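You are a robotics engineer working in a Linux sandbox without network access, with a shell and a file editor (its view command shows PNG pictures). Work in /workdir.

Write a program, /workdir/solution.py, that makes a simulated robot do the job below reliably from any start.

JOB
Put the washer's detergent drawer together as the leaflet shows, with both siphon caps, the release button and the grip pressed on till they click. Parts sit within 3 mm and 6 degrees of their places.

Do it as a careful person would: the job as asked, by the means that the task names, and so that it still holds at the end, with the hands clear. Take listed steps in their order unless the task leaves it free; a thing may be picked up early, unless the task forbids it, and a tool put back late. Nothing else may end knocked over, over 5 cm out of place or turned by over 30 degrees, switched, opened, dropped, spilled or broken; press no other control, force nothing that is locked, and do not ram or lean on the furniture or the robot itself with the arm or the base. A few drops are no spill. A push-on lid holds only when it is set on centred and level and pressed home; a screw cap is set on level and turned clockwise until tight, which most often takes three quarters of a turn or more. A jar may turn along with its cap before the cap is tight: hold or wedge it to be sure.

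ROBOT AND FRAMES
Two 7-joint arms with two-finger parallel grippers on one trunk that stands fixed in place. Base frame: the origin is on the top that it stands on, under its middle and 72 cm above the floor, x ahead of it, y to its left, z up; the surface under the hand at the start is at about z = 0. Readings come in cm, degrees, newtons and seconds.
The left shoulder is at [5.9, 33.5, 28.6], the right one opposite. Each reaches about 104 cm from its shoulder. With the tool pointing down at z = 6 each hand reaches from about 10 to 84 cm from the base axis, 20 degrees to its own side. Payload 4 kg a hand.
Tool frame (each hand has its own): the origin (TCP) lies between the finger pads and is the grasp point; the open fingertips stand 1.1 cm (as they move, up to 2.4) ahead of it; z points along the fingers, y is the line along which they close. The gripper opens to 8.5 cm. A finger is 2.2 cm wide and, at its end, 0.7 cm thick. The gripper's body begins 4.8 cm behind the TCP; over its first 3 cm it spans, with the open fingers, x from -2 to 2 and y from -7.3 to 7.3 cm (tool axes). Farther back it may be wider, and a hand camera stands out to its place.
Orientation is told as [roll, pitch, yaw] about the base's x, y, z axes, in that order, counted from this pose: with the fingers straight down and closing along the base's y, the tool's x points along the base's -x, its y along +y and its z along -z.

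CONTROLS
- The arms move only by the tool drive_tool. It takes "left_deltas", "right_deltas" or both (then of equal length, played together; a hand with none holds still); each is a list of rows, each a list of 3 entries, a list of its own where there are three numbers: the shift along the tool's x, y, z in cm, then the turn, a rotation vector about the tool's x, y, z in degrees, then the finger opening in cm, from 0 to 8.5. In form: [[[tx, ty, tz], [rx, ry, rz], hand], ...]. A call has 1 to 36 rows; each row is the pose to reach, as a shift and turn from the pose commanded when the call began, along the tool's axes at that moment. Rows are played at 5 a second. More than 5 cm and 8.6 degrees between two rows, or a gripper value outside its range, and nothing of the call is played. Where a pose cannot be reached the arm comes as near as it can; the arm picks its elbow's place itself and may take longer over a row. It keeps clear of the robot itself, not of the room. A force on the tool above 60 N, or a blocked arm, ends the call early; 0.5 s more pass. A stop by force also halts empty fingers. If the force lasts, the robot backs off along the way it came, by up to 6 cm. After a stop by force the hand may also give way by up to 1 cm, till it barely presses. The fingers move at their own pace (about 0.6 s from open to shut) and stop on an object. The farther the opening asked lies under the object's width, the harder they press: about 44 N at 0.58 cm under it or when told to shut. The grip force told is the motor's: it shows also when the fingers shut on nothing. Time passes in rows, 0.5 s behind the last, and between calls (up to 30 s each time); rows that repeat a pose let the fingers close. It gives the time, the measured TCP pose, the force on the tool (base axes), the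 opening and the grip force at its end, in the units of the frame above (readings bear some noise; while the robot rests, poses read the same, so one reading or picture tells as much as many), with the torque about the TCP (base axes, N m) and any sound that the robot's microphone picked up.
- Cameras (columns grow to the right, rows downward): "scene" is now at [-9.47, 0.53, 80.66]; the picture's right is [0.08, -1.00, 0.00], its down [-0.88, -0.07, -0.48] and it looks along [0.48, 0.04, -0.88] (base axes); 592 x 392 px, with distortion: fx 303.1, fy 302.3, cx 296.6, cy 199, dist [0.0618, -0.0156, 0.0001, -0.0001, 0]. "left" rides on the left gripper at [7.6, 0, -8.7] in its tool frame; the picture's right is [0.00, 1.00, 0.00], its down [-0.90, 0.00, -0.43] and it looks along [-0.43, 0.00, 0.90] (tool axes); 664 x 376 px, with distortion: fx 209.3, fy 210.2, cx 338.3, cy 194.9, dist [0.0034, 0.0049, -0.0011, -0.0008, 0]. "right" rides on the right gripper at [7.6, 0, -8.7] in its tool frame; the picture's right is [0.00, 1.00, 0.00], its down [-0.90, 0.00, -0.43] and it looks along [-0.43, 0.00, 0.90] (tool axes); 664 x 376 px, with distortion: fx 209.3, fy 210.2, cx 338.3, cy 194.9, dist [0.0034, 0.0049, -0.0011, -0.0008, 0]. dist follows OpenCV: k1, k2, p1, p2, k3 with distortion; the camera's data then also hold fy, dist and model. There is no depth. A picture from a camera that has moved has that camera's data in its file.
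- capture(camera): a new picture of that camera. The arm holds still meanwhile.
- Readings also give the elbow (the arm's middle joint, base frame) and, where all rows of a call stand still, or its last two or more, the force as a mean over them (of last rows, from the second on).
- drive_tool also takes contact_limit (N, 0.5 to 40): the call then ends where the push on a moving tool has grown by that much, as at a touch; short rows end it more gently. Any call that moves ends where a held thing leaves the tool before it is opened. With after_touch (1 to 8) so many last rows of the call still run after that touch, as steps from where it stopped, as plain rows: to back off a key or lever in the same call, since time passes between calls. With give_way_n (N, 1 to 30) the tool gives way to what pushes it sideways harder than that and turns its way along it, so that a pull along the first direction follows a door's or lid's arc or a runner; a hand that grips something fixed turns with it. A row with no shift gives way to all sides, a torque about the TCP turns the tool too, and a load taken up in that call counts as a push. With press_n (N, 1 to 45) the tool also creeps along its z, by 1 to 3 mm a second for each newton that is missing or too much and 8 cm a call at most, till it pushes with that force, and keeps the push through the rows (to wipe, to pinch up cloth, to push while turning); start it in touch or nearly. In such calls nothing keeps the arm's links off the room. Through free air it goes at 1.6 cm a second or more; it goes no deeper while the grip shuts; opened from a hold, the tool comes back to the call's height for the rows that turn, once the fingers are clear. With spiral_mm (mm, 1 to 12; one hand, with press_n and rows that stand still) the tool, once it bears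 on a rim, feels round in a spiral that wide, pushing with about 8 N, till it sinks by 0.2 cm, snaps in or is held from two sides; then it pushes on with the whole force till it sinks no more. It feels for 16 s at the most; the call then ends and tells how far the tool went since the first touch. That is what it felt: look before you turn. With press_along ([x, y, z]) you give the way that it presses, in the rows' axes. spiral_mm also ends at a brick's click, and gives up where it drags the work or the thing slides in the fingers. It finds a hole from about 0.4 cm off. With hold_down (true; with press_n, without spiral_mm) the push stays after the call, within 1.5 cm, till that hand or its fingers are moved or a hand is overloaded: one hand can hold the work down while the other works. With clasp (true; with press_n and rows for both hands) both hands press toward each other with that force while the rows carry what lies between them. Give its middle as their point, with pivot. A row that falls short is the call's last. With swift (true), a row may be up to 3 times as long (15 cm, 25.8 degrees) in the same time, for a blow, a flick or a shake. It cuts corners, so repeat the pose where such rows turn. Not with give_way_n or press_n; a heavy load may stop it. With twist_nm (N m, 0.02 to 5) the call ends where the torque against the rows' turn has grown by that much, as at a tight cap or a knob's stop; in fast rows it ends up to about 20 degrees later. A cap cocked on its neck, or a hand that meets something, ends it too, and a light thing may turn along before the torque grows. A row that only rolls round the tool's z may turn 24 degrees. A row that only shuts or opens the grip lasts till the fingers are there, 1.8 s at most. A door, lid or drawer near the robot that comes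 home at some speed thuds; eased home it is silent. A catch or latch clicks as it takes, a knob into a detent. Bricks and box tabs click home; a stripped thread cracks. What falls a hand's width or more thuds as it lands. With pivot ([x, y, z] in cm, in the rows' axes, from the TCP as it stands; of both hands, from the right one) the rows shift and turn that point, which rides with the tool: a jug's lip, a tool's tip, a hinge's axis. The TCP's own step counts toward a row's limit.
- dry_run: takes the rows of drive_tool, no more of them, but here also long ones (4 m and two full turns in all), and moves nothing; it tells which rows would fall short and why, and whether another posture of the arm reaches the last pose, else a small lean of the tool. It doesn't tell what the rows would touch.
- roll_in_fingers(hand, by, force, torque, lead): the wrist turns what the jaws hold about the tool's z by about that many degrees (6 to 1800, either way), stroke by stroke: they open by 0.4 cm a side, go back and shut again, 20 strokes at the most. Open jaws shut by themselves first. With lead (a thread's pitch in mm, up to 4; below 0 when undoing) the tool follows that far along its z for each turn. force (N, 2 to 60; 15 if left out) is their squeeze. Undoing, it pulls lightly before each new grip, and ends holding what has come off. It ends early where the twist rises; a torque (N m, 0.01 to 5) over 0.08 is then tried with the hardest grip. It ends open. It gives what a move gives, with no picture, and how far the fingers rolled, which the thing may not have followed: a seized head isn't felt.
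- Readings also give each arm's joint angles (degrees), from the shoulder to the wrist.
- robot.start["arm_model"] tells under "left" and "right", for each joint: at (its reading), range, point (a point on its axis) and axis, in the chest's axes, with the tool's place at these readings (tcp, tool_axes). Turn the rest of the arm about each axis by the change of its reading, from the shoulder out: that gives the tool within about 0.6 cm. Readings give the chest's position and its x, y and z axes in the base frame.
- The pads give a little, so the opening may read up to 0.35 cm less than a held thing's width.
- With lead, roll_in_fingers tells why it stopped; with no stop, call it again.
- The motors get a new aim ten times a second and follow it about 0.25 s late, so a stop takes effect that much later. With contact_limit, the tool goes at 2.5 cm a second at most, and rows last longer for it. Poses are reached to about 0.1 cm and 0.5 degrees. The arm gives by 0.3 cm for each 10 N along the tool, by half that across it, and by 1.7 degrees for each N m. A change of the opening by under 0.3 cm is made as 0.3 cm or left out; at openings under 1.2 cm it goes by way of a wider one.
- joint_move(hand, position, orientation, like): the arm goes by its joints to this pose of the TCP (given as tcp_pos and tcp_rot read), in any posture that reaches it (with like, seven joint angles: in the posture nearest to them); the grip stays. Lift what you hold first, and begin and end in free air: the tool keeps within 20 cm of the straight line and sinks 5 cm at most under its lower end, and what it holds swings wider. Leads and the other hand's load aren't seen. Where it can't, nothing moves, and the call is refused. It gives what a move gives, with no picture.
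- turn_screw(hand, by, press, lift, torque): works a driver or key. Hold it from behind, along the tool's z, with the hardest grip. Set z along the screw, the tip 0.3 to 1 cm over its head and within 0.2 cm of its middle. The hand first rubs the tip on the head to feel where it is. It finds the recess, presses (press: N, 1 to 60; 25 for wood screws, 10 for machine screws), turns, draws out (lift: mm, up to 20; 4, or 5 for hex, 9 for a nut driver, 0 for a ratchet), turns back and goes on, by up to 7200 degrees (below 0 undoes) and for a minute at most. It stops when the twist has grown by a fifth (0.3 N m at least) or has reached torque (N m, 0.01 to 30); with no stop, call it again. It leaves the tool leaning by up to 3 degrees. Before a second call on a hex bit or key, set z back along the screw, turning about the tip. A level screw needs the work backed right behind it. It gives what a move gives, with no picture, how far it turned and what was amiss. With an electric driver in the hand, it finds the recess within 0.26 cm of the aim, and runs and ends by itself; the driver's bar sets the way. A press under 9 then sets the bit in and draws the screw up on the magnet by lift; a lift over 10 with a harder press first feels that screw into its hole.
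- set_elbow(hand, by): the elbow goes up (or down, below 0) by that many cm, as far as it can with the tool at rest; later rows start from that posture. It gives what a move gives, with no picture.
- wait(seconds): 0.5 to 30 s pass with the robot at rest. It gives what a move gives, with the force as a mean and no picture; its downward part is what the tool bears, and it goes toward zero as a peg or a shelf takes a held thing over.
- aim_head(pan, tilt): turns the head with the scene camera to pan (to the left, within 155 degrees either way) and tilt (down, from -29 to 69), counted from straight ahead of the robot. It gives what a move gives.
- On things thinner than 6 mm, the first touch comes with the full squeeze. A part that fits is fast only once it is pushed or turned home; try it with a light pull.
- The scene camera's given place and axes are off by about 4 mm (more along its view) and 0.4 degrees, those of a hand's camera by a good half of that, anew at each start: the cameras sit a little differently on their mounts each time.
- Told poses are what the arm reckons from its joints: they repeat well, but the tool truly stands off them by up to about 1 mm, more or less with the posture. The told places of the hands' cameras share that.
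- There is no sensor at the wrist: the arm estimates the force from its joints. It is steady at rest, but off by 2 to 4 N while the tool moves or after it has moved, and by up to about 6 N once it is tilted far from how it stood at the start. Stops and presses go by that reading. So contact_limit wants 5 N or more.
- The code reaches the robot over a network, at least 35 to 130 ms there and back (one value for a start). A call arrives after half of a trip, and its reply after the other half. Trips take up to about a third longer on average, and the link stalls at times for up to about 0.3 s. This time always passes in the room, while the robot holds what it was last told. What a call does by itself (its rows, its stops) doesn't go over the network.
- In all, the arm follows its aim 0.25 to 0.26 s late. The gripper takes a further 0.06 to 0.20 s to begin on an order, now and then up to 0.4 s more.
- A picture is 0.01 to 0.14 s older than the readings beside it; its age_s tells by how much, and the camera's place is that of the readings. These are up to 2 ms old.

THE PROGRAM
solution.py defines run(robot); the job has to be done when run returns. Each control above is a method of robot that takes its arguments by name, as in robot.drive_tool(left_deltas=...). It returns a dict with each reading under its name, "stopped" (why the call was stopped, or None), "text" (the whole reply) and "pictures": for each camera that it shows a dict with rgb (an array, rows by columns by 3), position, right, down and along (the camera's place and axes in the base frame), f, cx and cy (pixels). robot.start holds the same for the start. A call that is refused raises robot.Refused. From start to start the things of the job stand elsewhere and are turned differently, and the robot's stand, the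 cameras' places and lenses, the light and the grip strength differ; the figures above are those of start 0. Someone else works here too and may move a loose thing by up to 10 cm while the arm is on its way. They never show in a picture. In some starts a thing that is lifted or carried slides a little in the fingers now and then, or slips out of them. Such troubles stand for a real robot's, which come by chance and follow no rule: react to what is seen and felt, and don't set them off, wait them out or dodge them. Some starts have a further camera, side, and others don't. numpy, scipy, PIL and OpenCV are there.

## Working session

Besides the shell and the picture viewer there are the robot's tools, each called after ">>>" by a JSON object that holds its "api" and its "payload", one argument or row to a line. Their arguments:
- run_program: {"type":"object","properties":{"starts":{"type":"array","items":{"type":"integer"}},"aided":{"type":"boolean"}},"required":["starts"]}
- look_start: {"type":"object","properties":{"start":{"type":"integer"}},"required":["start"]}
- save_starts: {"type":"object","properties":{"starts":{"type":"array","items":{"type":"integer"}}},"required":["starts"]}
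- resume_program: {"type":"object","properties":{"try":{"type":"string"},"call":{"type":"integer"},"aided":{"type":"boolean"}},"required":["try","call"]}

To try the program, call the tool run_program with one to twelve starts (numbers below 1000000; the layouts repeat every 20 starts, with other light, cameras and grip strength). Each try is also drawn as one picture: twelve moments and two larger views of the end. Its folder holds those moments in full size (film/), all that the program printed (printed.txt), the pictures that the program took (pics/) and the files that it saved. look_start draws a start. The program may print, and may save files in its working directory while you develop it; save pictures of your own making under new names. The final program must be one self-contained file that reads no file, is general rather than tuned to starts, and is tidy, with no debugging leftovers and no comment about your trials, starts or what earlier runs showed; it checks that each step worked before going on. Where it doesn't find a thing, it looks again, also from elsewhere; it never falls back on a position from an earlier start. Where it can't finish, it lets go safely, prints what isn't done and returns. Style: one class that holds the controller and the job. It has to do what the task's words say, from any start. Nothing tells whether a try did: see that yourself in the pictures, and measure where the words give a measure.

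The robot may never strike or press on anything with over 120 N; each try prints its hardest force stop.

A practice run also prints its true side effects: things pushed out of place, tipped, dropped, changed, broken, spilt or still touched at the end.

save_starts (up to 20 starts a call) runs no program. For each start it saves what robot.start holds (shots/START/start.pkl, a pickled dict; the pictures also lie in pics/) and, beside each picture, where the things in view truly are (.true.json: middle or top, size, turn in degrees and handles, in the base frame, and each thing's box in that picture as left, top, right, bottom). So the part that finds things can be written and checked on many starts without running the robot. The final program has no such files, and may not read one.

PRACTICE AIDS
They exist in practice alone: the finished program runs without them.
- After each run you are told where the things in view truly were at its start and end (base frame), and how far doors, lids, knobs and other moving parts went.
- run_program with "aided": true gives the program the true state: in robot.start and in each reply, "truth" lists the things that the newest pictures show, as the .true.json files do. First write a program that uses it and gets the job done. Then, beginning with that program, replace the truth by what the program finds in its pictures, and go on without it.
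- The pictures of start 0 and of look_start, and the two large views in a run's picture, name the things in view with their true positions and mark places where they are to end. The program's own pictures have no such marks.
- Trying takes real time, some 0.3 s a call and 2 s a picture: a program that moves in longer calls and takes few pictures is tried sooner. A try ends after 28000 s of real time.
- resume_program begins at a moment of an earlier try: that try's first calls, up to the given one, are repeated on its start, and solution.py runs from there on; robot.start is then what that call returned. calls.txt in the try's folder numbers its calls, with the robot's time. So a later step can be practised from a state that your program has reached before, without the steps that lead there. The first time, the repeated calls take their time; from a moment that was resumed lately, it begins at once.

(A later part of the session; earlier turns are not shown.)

>>> {"api": "run_program", "payload": {
  "starts": [84,85,86,87,89,90,91,92,93,94,95,96]
}}

```text
start 84: the program ran to its end; ended at 449 s after 299 calls; force stops 0; side effects: none; picture: runs/039_start84/film.png
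truly, at the start (base frame, cm): softener insert middle [40.7, 30.5, 3.7], turned -90.0 degrees; bleach insert middle [40.7, 13.0, 3.7], turned -90.0 degrees; prewash insert middle [40.7, -16.5, 4.0], turned -90.0 degrees; liquid gate middle [30.5, -14.0, 4.2], turned -90.0 degrees; outlet grid middle [30.5, -20.0, 4.2], turned -90.0 degrees; dispenser front middle [26.3, 33.0, 4.7], turned -90.0 degrees; blue siphon cap middle [41.0, 21.5, 3.3], turned -90.0 degrees; yellow siphon cap middle [41.0, 4.8, 3.3], turned -90.0 degrees; release button middle [21.5, -17.0, 2.5], turned -90.0 degrees; dispenser grip middle [36.5, 40.0, 1.8], turned -90.0 degrees; blue sun tee middle [52.6, -38.2, 3.5], its own corners (two of the hem, then the upper outer ends) [[43.5, -35.9, 0.5], [61.7, -34.0, 0.6], [57.6, -37.5, 0.5], [48.8, -39.4, 0.5]], the middle of its top edge [59.1, -41.2, 1.5], 19% lying open; dispenser body middle [27.0, 14.0, 3.4], turned -90.0 degrees; detergent drawer leaflet middle [57.5, 5.3, 13.3], turned -90.0 degrees; laundry tray middle [52.5, -37.0, 2.5], turned 180.0 degrees; blue work board middle [31.5, 10.0, 1.1], turned -90.0 degrees
truly, at the end (base frame, cm): softener insert middle [30.5, 19.9, 4.1], turned -90.0 degrees; bleach insert middle [30.5, 12.0, 4.1], turned -90.0 degrees; prewash insert middle [23.7, 21.6, 4.4], turned -90.0 degrees; liquid gate middle [23.7, 13.0, 4.6], turned -90.0 degrees; outlet grid middle [23.6, 5.9, 4.6], turned -90.0 degrees; dispenser front middle [27.1, 25.8, 4.9], turned -90.0 degrees; blue siphon cap middle [30.5, 19.9, 5.7], turned -89.0 degrees; yellow siphon cap middle [30.5, 12.0, 5.7], turned -89.0 degrees; release button middle [30.5, 5.5, 5.5], turned -90.0 degrees; dispenser grip middle [27.1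, 26.4, 8.5], turned -90.0 degrees; dispenser body middle [27.1, 14.0, 3.4], turned -90.0 degrees; blue work board middle [31.5, 10.0, 1.1], turned -90.0 degrees; detergent drawer leaflet middle [57.5, 5.3, 13.3], turned -90.0 degrees; folded orange tee middle [53.5, 56.5, 4.0], turned -89.0 degrees; blue sun tee middle [52.6, -38.2, 3.5], its own corners (two of the hem, then the upper outer ends) [[43.5, -35.9, 0.5], [61.7, -34.0, 0.6], [57.6, -37.5, 0.5], [48.8, -39.4, 0.5]], the middle of its top edge [59.1, -41.2, 1.5], 19% lying open; folded yellow tee middle [54.5, 56.9, 1.9], turned -91.0 degrees
The drawer is put together.

start 85: the program ran to its end; ended at 601 s after 379 calls; force stops 0; side effects: none; picture: runs/039_start85/film.png
truly, at the start (base frame, cm): softener insert middle [40.7, 30.5, 3.7], turned -90.0 degrees; bleach insert middle [40.7, 13.0, 3.7], turned -90.0 degrees; prewash insert middle [40.7, -16.5, 4.0], turned -90.0 degrees; liquid gate middle [30.5, -14.0, 4.2], turned -90.0 degrees; outlet grid middle [30.5, -20.0, 4.2], turned -90.0 degrees; dispenser front middle [26.3, 33.0, 4.7], turned -90.0 degrees; blue siphon cap middle [41.0, 21.5, 3.3], turned -90.0 degrees; yellow siphon cap middle [41.0, 4.8, 3.3], turned -90.0 degrees; release button middle [21.5, -17.0, 2.5], turned -90.0 degrees; dispenser grip middle [36.5, 40.0, 1.8], turned -90.0 degrees; detergent drawer leaflet middle [58.2, 10.9, 13.3], turned -91.0 degrees; blue sun tee middle [52.6, -38.2, 3.5], its own corners (two of the hem, then the upper outer ends) [[43.5, -35.9, 0.5], [61.7, -34.0, 0.6], [57.6, -37.5, 0.5], [48.8, -39.4, 0.5]], the middle of its top edge [59.1, -41.2, 1.5], 19% lying open; dispenser body middle [27.0, 14.0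, 3.4], turned -90.0 degrees; blue work board middle [31.5, 10.0, 1.1], turned -90.0 degrees; laundry tray middle [52.5, -37.0, 2.5], turned 180.0 degrees; folded orange tee middle [53.5, 56.5, 4.0], turned -89.0 degrees
truly, at the end (base frame, cm): softener insert middle [30.6, 19.9, 4.1], turned -90.0 degrees; bleach insert middle [30.5, 11.9, 4.1], turned -90.0 degrees; prewash insert middle [23.7, 21.5, 4.4], turned -90.0 degrees; liquid gate middle [23.6, 13.0, 4.6], turned -90.0 degrees; outlet grid middle [23.7, 5.9, 4.6], turned -90.0 degrees; dispenser front middle [27.1, 25.7, 4.9], turned -90.0 degrees; blue siphon cap middle [30.6, 19.9, 5.7], turned -90.0 degrees; yellow siphon cap middle [30.5, 11.9, 5.7], turned -89.0 degrees; release button middle [30.5, 5.5, 5.5], turned -90.0 degrees; dispenser grip middle [27.2, 26.3, 8.5], turned -90.0 degrees; dispenser body middle [27.1, 14.0, 3.4], turned -90.0 degrees; blue work board middle [31.5, 10.0, 1.1], turned -90.0 degrees; detergent drawer leaflet middle [58.2, 10.9, 13.3], turned -91.0 degrees; folded orange tee middle [53.5, 56.5, 4.0], turned -89.0 degrees; blue sun tee middle [52.6, -38.2, 3.5], its own corners (two of the hem, then the upper outer ends) [[43.5, -35.9, 0.5], [61.7, -34.0, 0.6], [57.6, -37.5, 0.5], [48.8, -39.4, 0.5]], the middle of its top edge [59.1, -41.2, 1.5], 19% lying open; folded yellow tee middle [54.5, 56.9, 1.9], turned -91.0 degrees
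Trouble with the prewash insert: it slipped out of the left hand.
Trouble with the prewash insert: it slipped out of the left hand.
The drawer is put together.

start 86: the program ran to its end; ended at 511 s after 334 calls; force stops 0; side effects: none; picture: runs/039_start86/film.png
truly, at the start (base frame, cm): softener insert middle [40.7, 30.5, 3.7], turned -90.0 degrees; bleach insert middle [40.7, 13.0, 3.7], turned -90.0 degrees; prewash insert middle [40.7, -16.5, 4.0], turned -90.0 degrees; liquid gate middle [30.5, -14.0, 4.2], turned -90.0 degrees; outlet grid middle [30.5, -20.0, 4.2], turned -90.0 degrees; dispenser front middle [26.3, 33.0, 4.7], turned -90.0 degrees; blue siphon cap middle [41.0, 21.5, 3.3], turned -90.0 degrees; yellow siphon cap middle [41.0, 4.8, 3.3], turned -90.0 degrees; release button middle [21.5, -17.0, 2.5], turned -90.0 degrees; dispenser grip middle [36.5, 40.0, 1.8], turned -90.0 degrees; detergent drawer leaflet middle [57.4, 11.0, 13.3], turned -90.0 degrees; dispenser body middle [27.0, 14.0, 3.4], turned -90.0 degrees; blue work board middle [31.5, 10.0, 1.1], turned -90.0 degrees; blue sun tee middle [52.6, -38.2, 3.5], its own corners (two of the hem, then the upper outer ends) [[43.5, -35.9, 0.5], [61.7, -34.0, 0.6], [57.6, -37.5, 0.5], [48.8, -39.4, 0.5]], the middle of its top edge [59.1, -41.2, 1.5], 19% lying open; laundry tray middle [52.5, -37.0, 2.5], turned 180.0 degrees
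truly, at the end (base frame, cm): softener insert middle [30.5, 19.9, 4.1], turned -90.0 degrees; bleach insert middle [30.5, 11.8, 4.1], turned -90.0 degrees; prewash insert middle [23.6, 21.5, 4.4], turned -90.0 degrees; liquid gate middle [23.6, 12.9, 4.6], turned -90.0 degrees; outlet grid middle [23.6, 6.0, 4.6], turned -90.0 degrees; dispenser front middle [27.1, 25.7, 4.9], turned -90.0 degrees; blue siphon cap middle [30.5, 19.9, 5.7], turned -99.0 degrees; yellow siphon cap middle [30.5, 11.8, 5.7], turned -90.0 degrees; release button middle [30.5, 5.4, 5.5], turned -92.0 degrees; dispenser grip middle [27.1, 26.3, 8.5], turned -90.0 degrees; dispenser body middle [27.0, 14.0, 3.4], turned -90.0 degrees; blue work board middle [31.5, 10.0, 1.1], turned -90.0 degrees; detergent drawer leaflet middle [57.4, 11.0, 13.3], turned -90.0 degrees; folded orange tee middle [53.5, 56.5, 4.0], turned -89.0 degrees; blue sun tee middle [52.6, -38.2, 3.5], its own corners (two of the hem, then the upper outer ends) [[43.5, -35.9, 0.5], [61.7, -34.0, 0.6], [57.6, -37.5, 0.5], [48.8, -39.4, 0.5]], the middle of its top edge [59.1, -41.2, 1.5], 19% lying open; folded yellow tee middle [54.5, 56.9, 1.9], turned -91.0 degrees
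Trouble with the prewash insert: it slipped out of the left hand.
The drawer is put together.

start 87: the program ran to its end; ended at 442 s after 296 calls; force stops 0; side effects: none; picture: runs/039_start87/film.png
truly, at the start (base frame, cm): softener insert middle [40.7, 30.5, 3.7], turned -90.0 degrees; bleach insert middle [40.7, 13.0, 3.7], turned -90.0 degrees; prewash insert middle [40.7, -16.5, 4.0], turned -90.0 degrees; liquid gate middle [30.5, -14.0, 4.2], turned -90.0 degrees; outlet grid middle [30.5, -20.0, 4.2], turned -90.0 degrees; dispenser front middle [26.3, 33.0, 4.7], turned -90.0 degrees; blue siphon cap middle [41.0, 21.5, 3.3], turned -90.0 degrees; yellow siphon cap middle [41.0, 4.8, 3.3], turned -90.0 degrees; release button middle [21.5, -17.0, 2.5], turned -90.0 degrees; dispenser grip middle [36.5, 40.0, 1.8], turned -90.0 degrees; detergent drawer leaflet middle [58.3, 10.0, 13.3], turned -90.0 degrees; blue sun tee middle [52.7, -38.1, 3.5], its own corners (two of the hem, then the upper outer ends) [[43.5, -35.9, 0.5], [61.7, -34.0, 0.6], [57.6, -37.5, 0.5], [48.8, -39.3, 0.5]], the middle of its top edge [59.1, -41.1, 1.5], 19% lying open; laundry tray middle [52.5, -37.0, 2.5], turned -180.0 degrees; blue work board middle [31.5, 10.0, 1.1], turned -90.0 degrees; dispenser body middle [27.0, 14.0, 3.4], turned -90.0 degrees; folded orange tee middle [53.5, 56.6, 4.0], turned -89.0 degrees
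truly, at the end (base frame, cm): softener insert middle [30.6, 19.8, 4.1], turned -90.0 degrees; bleach insert middle [30.6, 11.8, 4.1], turned -90.0 degrees; prewash insert middle [23.7, 21.5, 4.4], turned -89.0 degrees; liquid gate middle [23.7, 12.9, 4.6], turned -90.0 degrees; outlet grid middle [23.8, 5.9, 4.6], turned -90.0 degrees; dispenser front middle [27.1, 25.7, 4.9], turned -90.0 degrees; blue siphon cap middle [30.6, 19.8, 5.7], turned -89.0 degrees; yellow siphon cap middle [30.6, 11.8, 5.7], turned -89.0 degrees; release button middle [30.6, 5.4, 5.5], turned -91.0 degrees; dispenser grip middle [27.1, 26.2, 8.6], turned -89.0 degrees; dispenser body middle [27.1, 13.9, 3.4], turned -90.0 degrees; blue work board middle [31.5, 10.0, 1.1], turned -90.0 degrees; detergent drawer leaflet middle [58.3, 10.0, 13.3], turned -90.0 degrees; folded orange tee middle [53.5, 56.6, 4.0], turned -89.0 degrees; blue sun tee middle [52.7, -38.1, 3.5], its own corners (two of the hem, then the upper outer ends) [[43.5, -35.9, 0.5], [61.7, -34.0, 0.6], [57.6, -37.5, 0.5], [48.8, -39.3, 0.5]], the middle of its top edge [59.1, -41.1, 1.5], 19% lying open; folded yellow tee middle [54.5, 57.0, 1.9], turned -91.0 degrees
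The drawer is put together.

start 89: the program ran to its end; ended at 429 s after 295 calls; force stops 0; side effects: none; picture: runs/039_start89/film.png
truly, at the start (base frame, cm): softener insert middle [40.7, 30.5, 3.7], turned -90.0 degrees; bleach insert middle [40.7, 13.0, 3.7], turned -90.0 degrees; prewash insert middle [40.7, -16.5, 4.0], turned -90.0 degrees; liquid gate middle [30.5, -14.0, 4.2], turned -90.0 degrees; outlet grid middle [30.5, -20.0, 4.2], turned -90.0 degrees; dispenser front middle [26.3, 33.0, 4.7], turned -90.0 degrees; blue siphon cap middle [41.0, 21.5, 3.3], turned -90.0 degrees; yellow siphon cap middle [41.0, 4.8, 3.3], turned -90.0 degrees; release button middle [21.5, -17.0, 2.5], turned -90.0 degrees; dispenser grip middle [36.5, 40.0, 1.8], turned -90.0 degrees; detergent drawer leaflet middle [56.8, 7.2, 13.3], turned -90.0 degrees; dispenser body middle [27.0, 14.0, 3.4], turned -90.0 degrees; blue work board middle [31.5, 10.0, 1.1], turned -90.0 degrees; blue sun tee middle [52.6, -38.2, 3.5], its own corners (two of the hem, then the upper outer ends) [[43.5, -35.9, 0.5], [61.7, -34.0, 0.6], [57.6, -37.5, 0.5], [48.8, -39.4, 0.5]], the middle of its top edge [59.1, -41.2, 1.5], 19% lying open; laundry tray middle [52.5, -37.0, 2.5], turned 180.0 degrees
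truly, at the end (base frame, cm): softener insert middle [30.5, 19.9, 4.1], turned -90.0 degrees; bleach insert middle [30.5, 11.9, 4.1], turned -90.0 degrees; prewash insert middle [23.7, 21.6, 4.4], turned -90.0 degrees; liquid gate middle [23.7, 13.0, 4.6], turned -90.0 degrees; outlet grid middle [23.7, 6.0, 4.6], turned -90.0 degrees; dispenser front middle [27.1, 25.7, 4.9], turned -90.0 degrees; blue siphon cap middle [30.5, 19.9, 5.7], turned -90.0 degrees; yellow siphon cap middle [30.5, 11.9, 5.7], turned -89.0 degrees; release button middle [30.5, 5.5, 5.5], turned -91.0 degrees; dispenser grip middle [27.1, 26.3, 8.5], turned -89.0 degrees; dispenser body middle [27.1, 14.0, 3.4], turned -90.0 degrees; blue work board middle [31.5, 10.0, 1.1], turned -90.0 degrees; detergent drawer leaflet middle [56.8, 7.2, 13.3], turned -90.0 degrees; folded orange tee middle [53.5, 56.5, 4.0], turned -89.0 degrees; blue sun tee middle [52.6, -38.2, 3.5], its own corners (two of the hem, then the upper outer ends) [[43.5, -35.9, 0.5], [61.7, -34.0, 0.6], [57.6, -37.5, 0.5], [48.8, -39.4, 0.5]], the middle of its top edge [59.1, -41.2, 1.5], 19% lying open; folded yellow tee middle [54.5, 56.9, 1.9], turned -91.0 degrees
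The drawer is put together.

start 90: the program ran to its end; ended at 429 s after 303 calls; force stops 0; side effects: none; picture: runs/039_start90/film.png
truly, at the start (base frame, cm): softener insert middle [40.7, 30.5, 3.7], turned -90.0 degrees; bleach insert middle [40.7, 13.0, 3.7], turned -90.0 degrees; prewash insert middle [40.7, -16.5, 4.0], turned -90.0 degrees; liquid gate middle [30.5, -14.0, 4.2], turned -90.0 degrees; outlet grid middle [30.5, -20.0, 4.2], turned -90.0 degrees; dispenser front middle [26.3, 33.0, 4.7], turned -90.0 degrees; blue siphon cap middle [41.0, 21.5, 3.3], turned -90.0 degrees; yellow siphon cap middle [41.0, 4.8, 3.3], turned -90.0 degrees; release button middle [21.5, -17.0, 2.5], turned -90.0 degrees; dispenser grip middle [36.5, 40.0, 1.8], turned -90.0 degrees; detergent drawer leaflet middle [57.8, 9.0, 13.3], turned -90.0 degrees; dispenser body middle [27.0, 14.0, 3.4], turned -90.0 degrees; blue work board middle [31.5, 10.0, 1.1], turned -90.0 degrees; blue sun tee middle [52.7, -38.1, 3.5], its own corners (two of the hem, then the upper outer ends) [[43.5, -35.9, 0.5], [61.7, -34.0, 0.6], [57.6, -37.5, 0.5], [48.8, -39.3, 0.5]], the middle of its top edge [59.1, -41.1, 1.5], 19% lying open; laundry tray middle [52.5, -37.0, 2.5], turned -180.0 degrees; folded orange tee middle [53.5, 56.6, 4.0], turned -89.0 degrees
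truly, at the end (base frame, cm): softener insert middle [30.6, 19.9, 4.1], turned -90.0 degrees; bleach insert middle [30.7, 11.9, 4.1], turned -90.0 degrees; prewash insert middle [23.8, 21.5, 4.4], turned -90.0 degrees; liquid gate middle [23.8, 12.9, 4.6], turned -90.0 degrees; outlet grid middle [23.8, 6.0, 4.6], turned -90.0 degrees; dispenser front middle [27.2, 25.8, 4.9], turned -90.0 degrees; blue siphon cap middle [30.6, 19.9, 5.7], turned -90.0 degrees; yellow siphon cap middle [30.7, 11.9, 5.7], turned -89.0 degrees; release button middle [30.6, 5.5, 5.5], turned -95.0 degrees; dispenser grip middle [27.2, 26.4, 8.5], turned -90.0 degrees; dispenser body middle [27.2, 14.0, 3.4], turned -90.0 degrees; blue work board middle [31.5, 10.0, 1.1], turned -90.0 degrees; detergent drawer leaflet middle [57.8, 9.0, 13.3], turned -90.0 degrees; folded orange tee middle [53.5, 56.6, 4.0], turned -89.0 degrees; blue sun tee middle [52.7, -38.1, 3.5], its own corners (two of the hem, then the upper outer ends) [[43.5, -35.9, 0.5], [61.7, -34.0, 0.6], [57.6, -37.5, 0.5], [48.8, -39.3, 0.5]], the middle of its top edge [59.1, -41.1, 1.5], 19% lying open; folded yellow tee middle [54.5, 57.0, 1.9], turned -91.0 degrees
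The drawer is put together.

start 91: the program ran to its end; ended at 523 s after 344 calls; force stops 0; side effects: none; picture: runs/039_start91/film.png
truly, at the start (base frame, cm): softener insert middle [40.7, 30.5, 3.7], turned -90.0 degrees; bleach insert middle [40.7, 13.0, 3.7], turned -90.0 degrees; prewash insert middle [40.7, -16.5, 4.0], turned -90.0 degrees; liquid gate middle [30.5, -14.0, 4.2], turned -90.0 degrees; outlet grid middle [30.5, -20.0, 4.2], turned -90.0 degrees; dispenser front middle [26.3, 33.0, 4.7], turned -90.0 degrees; blue siphon cap middle [41.0, 21.5, 3.3], turned -90.0 degrees; yellow siphon cap middle [41.0, 4.8, 3.3], turned -90.0 degrees; release button middle [21.5, -17.0, 2.5], turned -90.0 degrees; dispenser grip middle [36.5, 40.0, 1.8], turned -90.0 degrees; blue sun tee middle [52.7, -38.1, 3.5], its own corners (two of the hem, then the upper outer ends) [[43.5, -35.9, 0.5], [61.7, -34.0, 0.6], [57.6, -37.5, 0.5], [48.8, -39.3, 0.5]], the middle of its top edge [59.1, -41.1, 1.5], 19% lying open; laundry tray middle [52.5, -37.0, 2.5], turned -180.0 degrees; detergent drawer leaflet middle [57.6, 8.0, 13.3], turned -92.0 degrees; dispenser body middle [27.0, 14.0, 3.4], turned -90.0 degrees; blue work board middle [31.5, 10.0, 1.1], turned -90.0 degrees
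truly, at the end (base frame, cm): softener insert middle [30.4, 20.0, 4.1], turned -90.0 degrees; bleach insert middle [30.5, 12.0, 4.1], turned -90.0 degrees; prewash insert middle [23.7, 21.5, 4.4], turned -90.0 degrees; liquid gate middle [23.6, 13.0, 4.6], turned -90.0 degrees; outlet grid middle [23.7, 6.0, 4.6], turned -90.0 degrees; dispenser front middle [27.1, 25.8, 4.9], turned -90.0 degrees; blue siphon cap middle [30.4, 20.0, 5.7], turned -80.0 degrees; yellow siphon cap middle [30.5, 12.0, 5.7], turned -89.0 degrees; release button middle [30.5, 5.5, 5.5], turned -90.0 degrees; dispenser grip middle [27.1, 26.4, 8.5], turned -90.0 degrees; dispenser body middle [27.1, 14.0, 3.4], turned -90.0 degrees; blue work board middle [31.5, 10.0, 1.1], turned -90.0 degrees; detergent drawer leaflet middle [57.6, 8.0, 13.3], turned -92.0 degrees; folded orange tee middle [53.5, 56.6, 4.0], turned -89.0 degrees; blue sun tee middle [52.7, -38.1, 3.5], its own corners (two of the hem, then the upper outer ends) [[43.5, -35.9, 0.5], [61.7, -34.0, 0.6], [57.6, -37.5, 0.5], [48.8, -39.3, 0.5]], the middle of its top edge [59.1, -41.1, 1.5], 19% lying open; folded yellow tee middle [54.5, 57.0, 1.9], turned -91.0 degrees
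Trouble with the bleach insert: it slipped out of the left hand.
The drawer is put together.

start 92: the program ran to its end; ended at 442 s after 309 calls; force stops 0; side effects: none; picture: runs/039_start92/film.png
truly, at the start (base frame, cm): softener insert middle [40.7, 30.5, 3.7], turned -90.0 degrees; bleach insert middle [40.7, 13.0, 3.7], turned -90.0 degrees; prewash insert middle [40.7, -16.5, 4.0], turned -90.0 degrees; liquid gate middle [30.5, -14.0, 4.2], turned -90.0 degrees; outlet grid middle [30.5, -20.0, 4.2], turned -90.0 degrees; dispenser front middle [26.3, 33.0, 4.7], turned -90.0 degrees; blue siphon cap middle [41.0, 21.5, 3.3], turned -90.0 degrees; yellow siphon cap middle [41.0, 4.8, 3.3], turned -90.0 degrees; release button middle [21.5, -17.0, 2.5], turned -90.0 degrees; dispenser grip middle [36.5, 40.0, 1.8], turned -90.0 degrees; detergent drawer leaflet middle [58.0, 9.1, 13.3], turned -91.0 degrees; dispenser body middle [27.0, 14.0, 3.4], turned -90.0 degrees; blue work board middle [31.5, 10.0, 1.1], turned -90.0 degrees; folded orange tee middle [53.5, 56.6, 4.0], turned -89.0 degrees; folded yellow tee middle [54.5, 57.0, 1.9], turned -91.0 degrees; teal work board middle [54.0, 57.0, 0.5], turned -90.0 degrees
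truly, at the end (base frame, cm): softener insert middle [30.5, 19.9, 4.1], turned -90.0 degrees; bleach insert middle [30.5, 11.9, 4.1], turned -90.0 degrees; prewash insert middle [23.7, 21.5, 4.4], turned -90.0 degrees; liquid gate middle [23.7, 12.9, 4.6], turned -90.0 degrees; outlet grid middle [23.7, 6.0, 4.6], turned -90.0 degrees; dispenser front middle [27.0, 25.7, 4.9], turned -90.0 degrees; blue siphon cap middle [30.5, 19.9, 5.7], turned -89.0 degrees; yellow siphon cap middle [30.5, 11.9, 5.7], turned -91.0 degrees; release button middle [30.6, 5.5, 5.5], turned -90.0 degrees; dispenser grip middle [27.0, 26.2, 8.6], turned -89.0 degrees; dispenser body middle [27.1, 14.0, 3.4], turned -90.0 degrees; blue work board middle [31.5, 10.0, 1.1], turned -90.0 degrees; detergent drawer leaflet middle [58.0, 9.1, 13.3], turned -91.0 degrees; folded orange tee middle [53.5, 56.6, 4.0], turned -89.0 degrees; blue sun tee middle [52.7, -38.1, 3.5], its own corners (two of the hem, then the upper outer ends) [[43.5, -35.9, 0.5], [61.7, -34.0, 0.6], [57.6, -37.5, 0.5], [48.8, -39.3, 0.5]], the middle of its top edge [59.1, -41.1, 1.5], 19% lying open; folded yellow tee middle [54.5, 57.0, 1.9], turned -91.0 degrees
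The drawer is put together.

start 93: the program ran to its end; ended at 415 s after 297 calls; force stops 0; side effects: none; picture: runs/039_start93/film.png
truly, at the start (base frame, cm): softener insert middle [40.7, 30.5, 3.7], turned -90.0 degrees; bleach insert middle [40.7, 13.0, 3.7], turned -90.0 degrees; prewash insert middle [40.7, -16.5, 4.0], turned -90.0 degrees; liquid gate middle [30.5, -14.0, 4.2], turned -90.0 degrees; outlet grid middle [30.5, -20.0, 4.2], turned -90.0 degrees; dispenser front middle [26.3, 33.0, 4.7], turned -90.0 degrees; blue siphon cap middle [41.0, 21.5, 3.3], turned -90.0 degrees; yellow siphon cap middle [41.0, 4.8, 3.3], turned -90.0 degrees; release button middle [21.5, -17.0, 2.5], turned -90.0 degrees; dispenser grip middle [36.5, 40.0, 1.8], turned -90.0 degrees; detergent drawer leaflet middle [57.6, 10.3, 13.3], turned -89.0 degrees; dispenser body middle [27.0, 14.0, 3.4], turned -90.0 degrees; blue work board middle [31.5, 10.0, 1.1], turned -90.0 degrees; blue sun tee middle [52.6, -38.2, 3.5], its own corners (two of the hem, then the upper outer ends) [[43.5, -35.9, 0.5], [61.7, -34.0, 0.6], [57.6, -37.5, 0.5], [48.8, -39.4, 0.5]], the middle of its top edge [59.1, -41.2, 1.5], 19% lying open; laundry tray middle [52.5, -37.0, 2.5], turned 180.0 degrees; folded orange tee middle [53.5, 56.5, 4.0], turned -89.0 degrees
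truly, at the end (base frame, cm): softener insert middle [30.4, 19.9, 4.1], turned -90.0 degrees; bleach insert middle [30.5, 11.8, 4.1], turned -90.0 degrees; prewash insert middle [23.6, 21.5, 4.4], turned -90.0 degrees; liquid gate middle [23.6, 12.9, 4.6], turned -90.0 degrees; outlet grid middle [23.6, 5.9, 4.6], turned -90.0 degrees; dispenser front middle [27.0, 25.7, 4.9], turned -90.0 degrees; blue siphon cap middle [30.4, 19.9, 5.7], turned -88.0 degrees; yellow siphon cap middle [30.5, 11.8, 5.7], turned -88.0 degrees; release button middle [30.5, 5.5, 5.5], turned -91.0 degrees; dispenser grip middle [27.0, 26.3, 8.5], turned -89.0 degrees; dispenser body middle [27.0, 14.0, 3.4], turned -90.0 degrees; blue work board middle [31.5, 10.0, 1.1], turned -90.0 degrees; detergent drawer leaflet middle [57.6, 10.3, 13.3], turned -89.0 degrees; folded orange tee middle [53.5, 56.5, 4.0], turned -89.0 degrees; blue sun tee middle [52.6, -38.2, 3.5], its own corners (two of the hem, then the upper outer ends) [[43.5, -35.9, 0.5], [61.7, -34.0, 0.6], [57.6, -37.5, 0.5], [48.8, -39.4, 0.5]], the middle of its top edge [59.1, -41.2, 1.5], 19% lying open; folded yellow tee middle [54.5, 56.9, 1.9], turned -91.0 degrees
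The drawer is put together.

start 94: the program ran to its end; ended at 467 s after 317 calls; force stops 0; side effects: none; picture: runs/039_start94/film.png
truly, at the start (base frame, cm): softener insert middle [40.7, 30.5, 3.7], turned -90.0 degrees; bleach insert middle [40.7, 13.0, 3.7], turned -90.0 degrees; prewash insert middle [40.7, -16.5, 4.0], turned -90.0 degrees; liquid gate middle [30.5, -14.0, 4.2], turned -90.0 degrees; outlet grid middle [30.5, -20.0, 4.2], turned -90.0 degrees; dispenser front middle [26.3, 33.0, 4.7], turned -90.0 degrees; blue siphon cap middle [41.0, 21.5, 3.3], turned -90.0 degrees; yellow siphon cap middle [41.0, 4.8, 3.3], turned -90.0 degrees; release button middle [21.5, -17.0, 2.5], turned -90.0 degrees; dispenser grip middle [36.5, 40.0, 1.8], turned -90.0 degrees; detergent drawer leaflet middle [57.5, 10.3, 13.3], turned -89.0 degrees; dispenser body middle [27.0, 14.0, 3.4], turned -90.0 degrees; blue work board middle [31.5, 10.0, 1.1], turned -90.0 degrees; blue sun tee middle [52.7, -38.1, 3.5], its own corners (two of the hem, then the upper outer ends) [[43.5, -35.9, 0.5], [61.7, -34.0, 0.6], [57.6, -37.5, 0.5], [48.8, -39.3, 0.5]], the middle of its top edge [59.1, -41.1, 1.5], 19% lying open; laundry tray middle [52.5, -37.0, 2.5], turned -180.0 degrees; folded orange tee middle [53.5, 56.6, 4.0], turned -89.0 degrees
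truly, at the end (base frame, cm): softener insert middle [30.5, 19.8, 4.1], turned -90.0 degrees; bleach insert middle [30.6, 11.9, 4.1], turned -90.0 degrees; prewash insert middle [23.6, 21.5, 4.4], turned -90.0 degrees; liquid gate middle [23.6, 12.9, 4.6], turned -90.0 degrees; outlet grid middle [23.7, 5.9, 4.6], turned -90.0 degrees; dispenser front middle [27.0, 25.7, 4.9], turned -90.0 degrees; blue siphon cap middle [30.5, 19.8, 5.7], turned -89.0 degrees; yellow siphon cap middle [30.6, 11.9, 5.7], turned -89.0 degrees; release button middle [30.5, 5.5, 5.5], turned -91.0 degrees; dispenser grip middle [27.0, 26.3, 8.5], turned -89.0 degrees; dispenser body middle [27.1, 14.0, 3.4], turned -90.0 degrees; blue work board middle [31.5, 10.0, 1.1], turned -90.0 degrees; detergent drawer leaflet middle [57.5, 10.3, 13.3], turned -89.0 degrees; folded orange tee middle [53.5, 56.6, 4.0], turned -89.0 degrees; blue sun tee middle [52.7, -38.1, 3.5], its own corners (two of the hem, then the upper outer ends) [[43.5, -35.9, 0.5], [61.7, -34.0, 0.6], [57.6, -37.5, 0.5], [48.8, -39.3, 0.5]], the middle of its top edge [59.1, -41.1, 1.5], 19% lying open; folded yellow tee middle [54.5, 57.0, 1.9], turned -91.0 degrees
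The drawer is put together.

start 95: the program ran to its end; ended at 436 s after 301 calls; force stops 0; side effects: none; picture: runs/039_start95/film.png
truly, at the start (base frame, cm): softener insert middle [40.7, 30.5, 3.7], turned -90.0 degrees; bleach insert middle [40.7, 13.0, 3.7], turned -90.0 degrees; prewash insert middle [40.7, -16.5, 4.0], turned -90.0 degrees; liquid gate middle [30.5, -14.0, 4.2], turned -90.0 degrees; outlet grid middle [30.5, -20.0, 4.2], turned -90.0 degrees; dispenser front middle [26.3, 33.0, 4.7], turned -90.0 degrees; blue siphon cap middle [41.0, 21.5, 3.3], turned -90.0 degrees; yellow siphon cap middle [41.0, 4.8, 3.3], turned -90.0 degrees; release button middle [21.5, -17.0, 2.5], turned -90.0 degrees; dispenser grip middle [36.5, 40.0, 1.8], turned -90.0 degrees; detergent drawer leaflet middle [57.5, 8.6, 13.3], turned -89.0 degrees; blue sun tee middle [52.6, -38.2, 3.5], its own corners (two of the hem, then the upper outer ends) [[43.5, -35.9, 0.5], [61.7, -34.0, 0.6], [57.6, -37.5, 0.5], [48.8, -39.4, 0.5]], the middle of its top edge [59.1, -41.2, 1.5], 19% lying open; dispenser body middle [27.0, 14.0, 3.4], turned -90.0 degrees; laundry tray middle [52.5, -37.0, 2.5], turned 180.0 degrees; blue work board middle [31.5, 10.0, 1.1], turned -90.0 degrees; folded orange tee middle [53.5, 56.5, 4.0], turned -89.0 degrees
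truly, at the end (base frame, cm): softener insert middle [30.6, 19.8, 4.1], turned -90.0 degrees; bleach insert middle [30.5, 11.8, 4.1], turned -90.0 degrees; prewash insert middle [23.7, 21.4, 4.4], turned -90.0 degrees; liquid gate middle [23.6, 12.9, 4.6], turned -90.0 degrees; outlet grid middle [23.7, 5.9, 4.6], turned -90.0 degrees; dispenser front middle [27.1, 25.6, 4.9], turned -90.0 degrees; blue siphon cap middle [30.6, 19.8, 5.7], turned -89.0 degrees; yellow siphon cap middle [30.5, 11.8, 5.7], turned -89.0 degrees; release button middle [30.5, 5.4, 5.5], turned -91.0 degrees; dispenser grip middle [27.1, 26.1, 8.6], turned -90.0 degrees; dispenser body middle [27.1, 13.9, 3.4], turned -90.0 degrees; blue work board middle [31.5, 10.0, 1.1], turned -90.0 degrees; detergent drawer leaflet middle [57.5, 8.6, 13.3], turned -89.0 degrees; folded orange tee middle [53.5, 56.5, 4.0], turned -89.0 degrees; blue sun tee middle [52.6, -38.2, 3.5], its own corners (two of the hem, then the upper outer ends) [[43.5, -35.9, 0.5], [61.7, -34.0, 0.6], [57.6, -37.5, 0.5], [48.8, -39.4, 0.5]], the middle of its top edge [59.1, -41.2, 1.5], 19% lying open; folded yellow tee middle [54.5, 56.9, 1.9], turned -91.0 degrees
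The drawer is put together.

start 96: the program ran to its end; ended at 446 s after 308 calls; force stops 0; side effects: none; picture: runs/039_start96/film.png
truly, at the start (base frame, cm): softener insert middle [40.7, 30.5, 3.7], turned -90.0 degrees; bleach insert middle [40.7, 13.0, 3.7], turned -90.0 degrees; prewash insert middle [40.7, -16.5, 4.0], turned -90.0 degrees; liquid gate middle [30.5, -14.0, 4.2], turned -90.0 degrees; outlet grid middle [30.5, -20.0, 4.2], turned -90.0 degrees; dispenser front middle [26.3, 33.0, 4.7], turned -90.0 degrees; blue siphon cap middle [41.0, 21.5, 3.3], turned -90.0 degrees; yellow siphon cap middle [41.0, 4.8, 3.3], turned -90.0 degrees; release button middle [21.5, -17.0, 2.5], turned -90.0 degrees; dispenser grip middle [36.5, 40.0, 1.8], turned -90.0 degrees; detergent drawer leaflet middle [57.5, 10.0, 13.3], turned -90.0 degrees; dispenser body middle [27.0, 14.0, 3.4], turned -90.0 degrees; blue work board middle [31.5, 10.0, 1.1], turned -90.0 degrees; blue sun tee middle [52.6, -38.2, 3.5], its own corners (two of the hem, then the upper outer ends) [[43.5, -35.9, 0.5], [61.7, -34.0, 0.6], [57.6, -37.5, 0.5], [48.8, -39.4, 0.5]], the middle of its top edge [59.1, -41.2, 1.5], 19% lying open; folded orange tee middle [53.5, 56.5, 4.0], turned -89.0 degrees; laundry tray middle [52.5, -37.0, 2.5], turned 180.0 degrees
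truly, at the end (base frame, cm): softener insert middle [30.5, 19.9, 4.1], turned -90.0 degrees; bleach insert middle [30.6, 11.9, 4.1], turned -90.0 degrees; prewash insert middle [23.7, 21.5, 4.4], turned -90.0 degrees; liquid gate middle [23.7, 12.9, 4.6], turned -90.0 degrees; outlet grid middle [23.6, 6.0, 4.6], turned -90.0 degrees; dispenser front middle [27.1, 25.8, 4.9], turned -90.0 degrees; blue siphon cap middle [30.5, 19.9, 5.7], turned -90.0 degrees; yellow siphon cap middle [30.6, 11.9, 5.7], turned -89.0 degrees; release button middle [30.5, 5.5, 5.5], turned -90.0 degrees; dispenser grip middle [27.1, 26.3, 8.5], turned -89.0 degrees; dispenser body middle [27.1, 14.0, 3.4], turned -90.0 degrees; blue work board middle [31.5, 10.0, 1.1], turned -90.0 degrees; detergent drawer leaflet middle [57.5, 10.0, 13.3], turned -90.0 degrees; folded orange tee middle [53.5, 56.5, 4.0], turned -89.0 degrees; blue sun tee middle [52.6, -38.2, 3.5], its own corners (two of the hem, then the upper outer ends) [[43.5, -35.9, 0.5], [61.7, -34.0, 0.6], [57.6, -37.5, 0.5], [48.8, -39.4, 0.5]], the middle of its top edge [59.1, -41.2, 1.5], 19% lying open; folded yellow tee middle [54.5, 56.9, 1.9], turned -91.0 degrees
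The drawer is put together.
```

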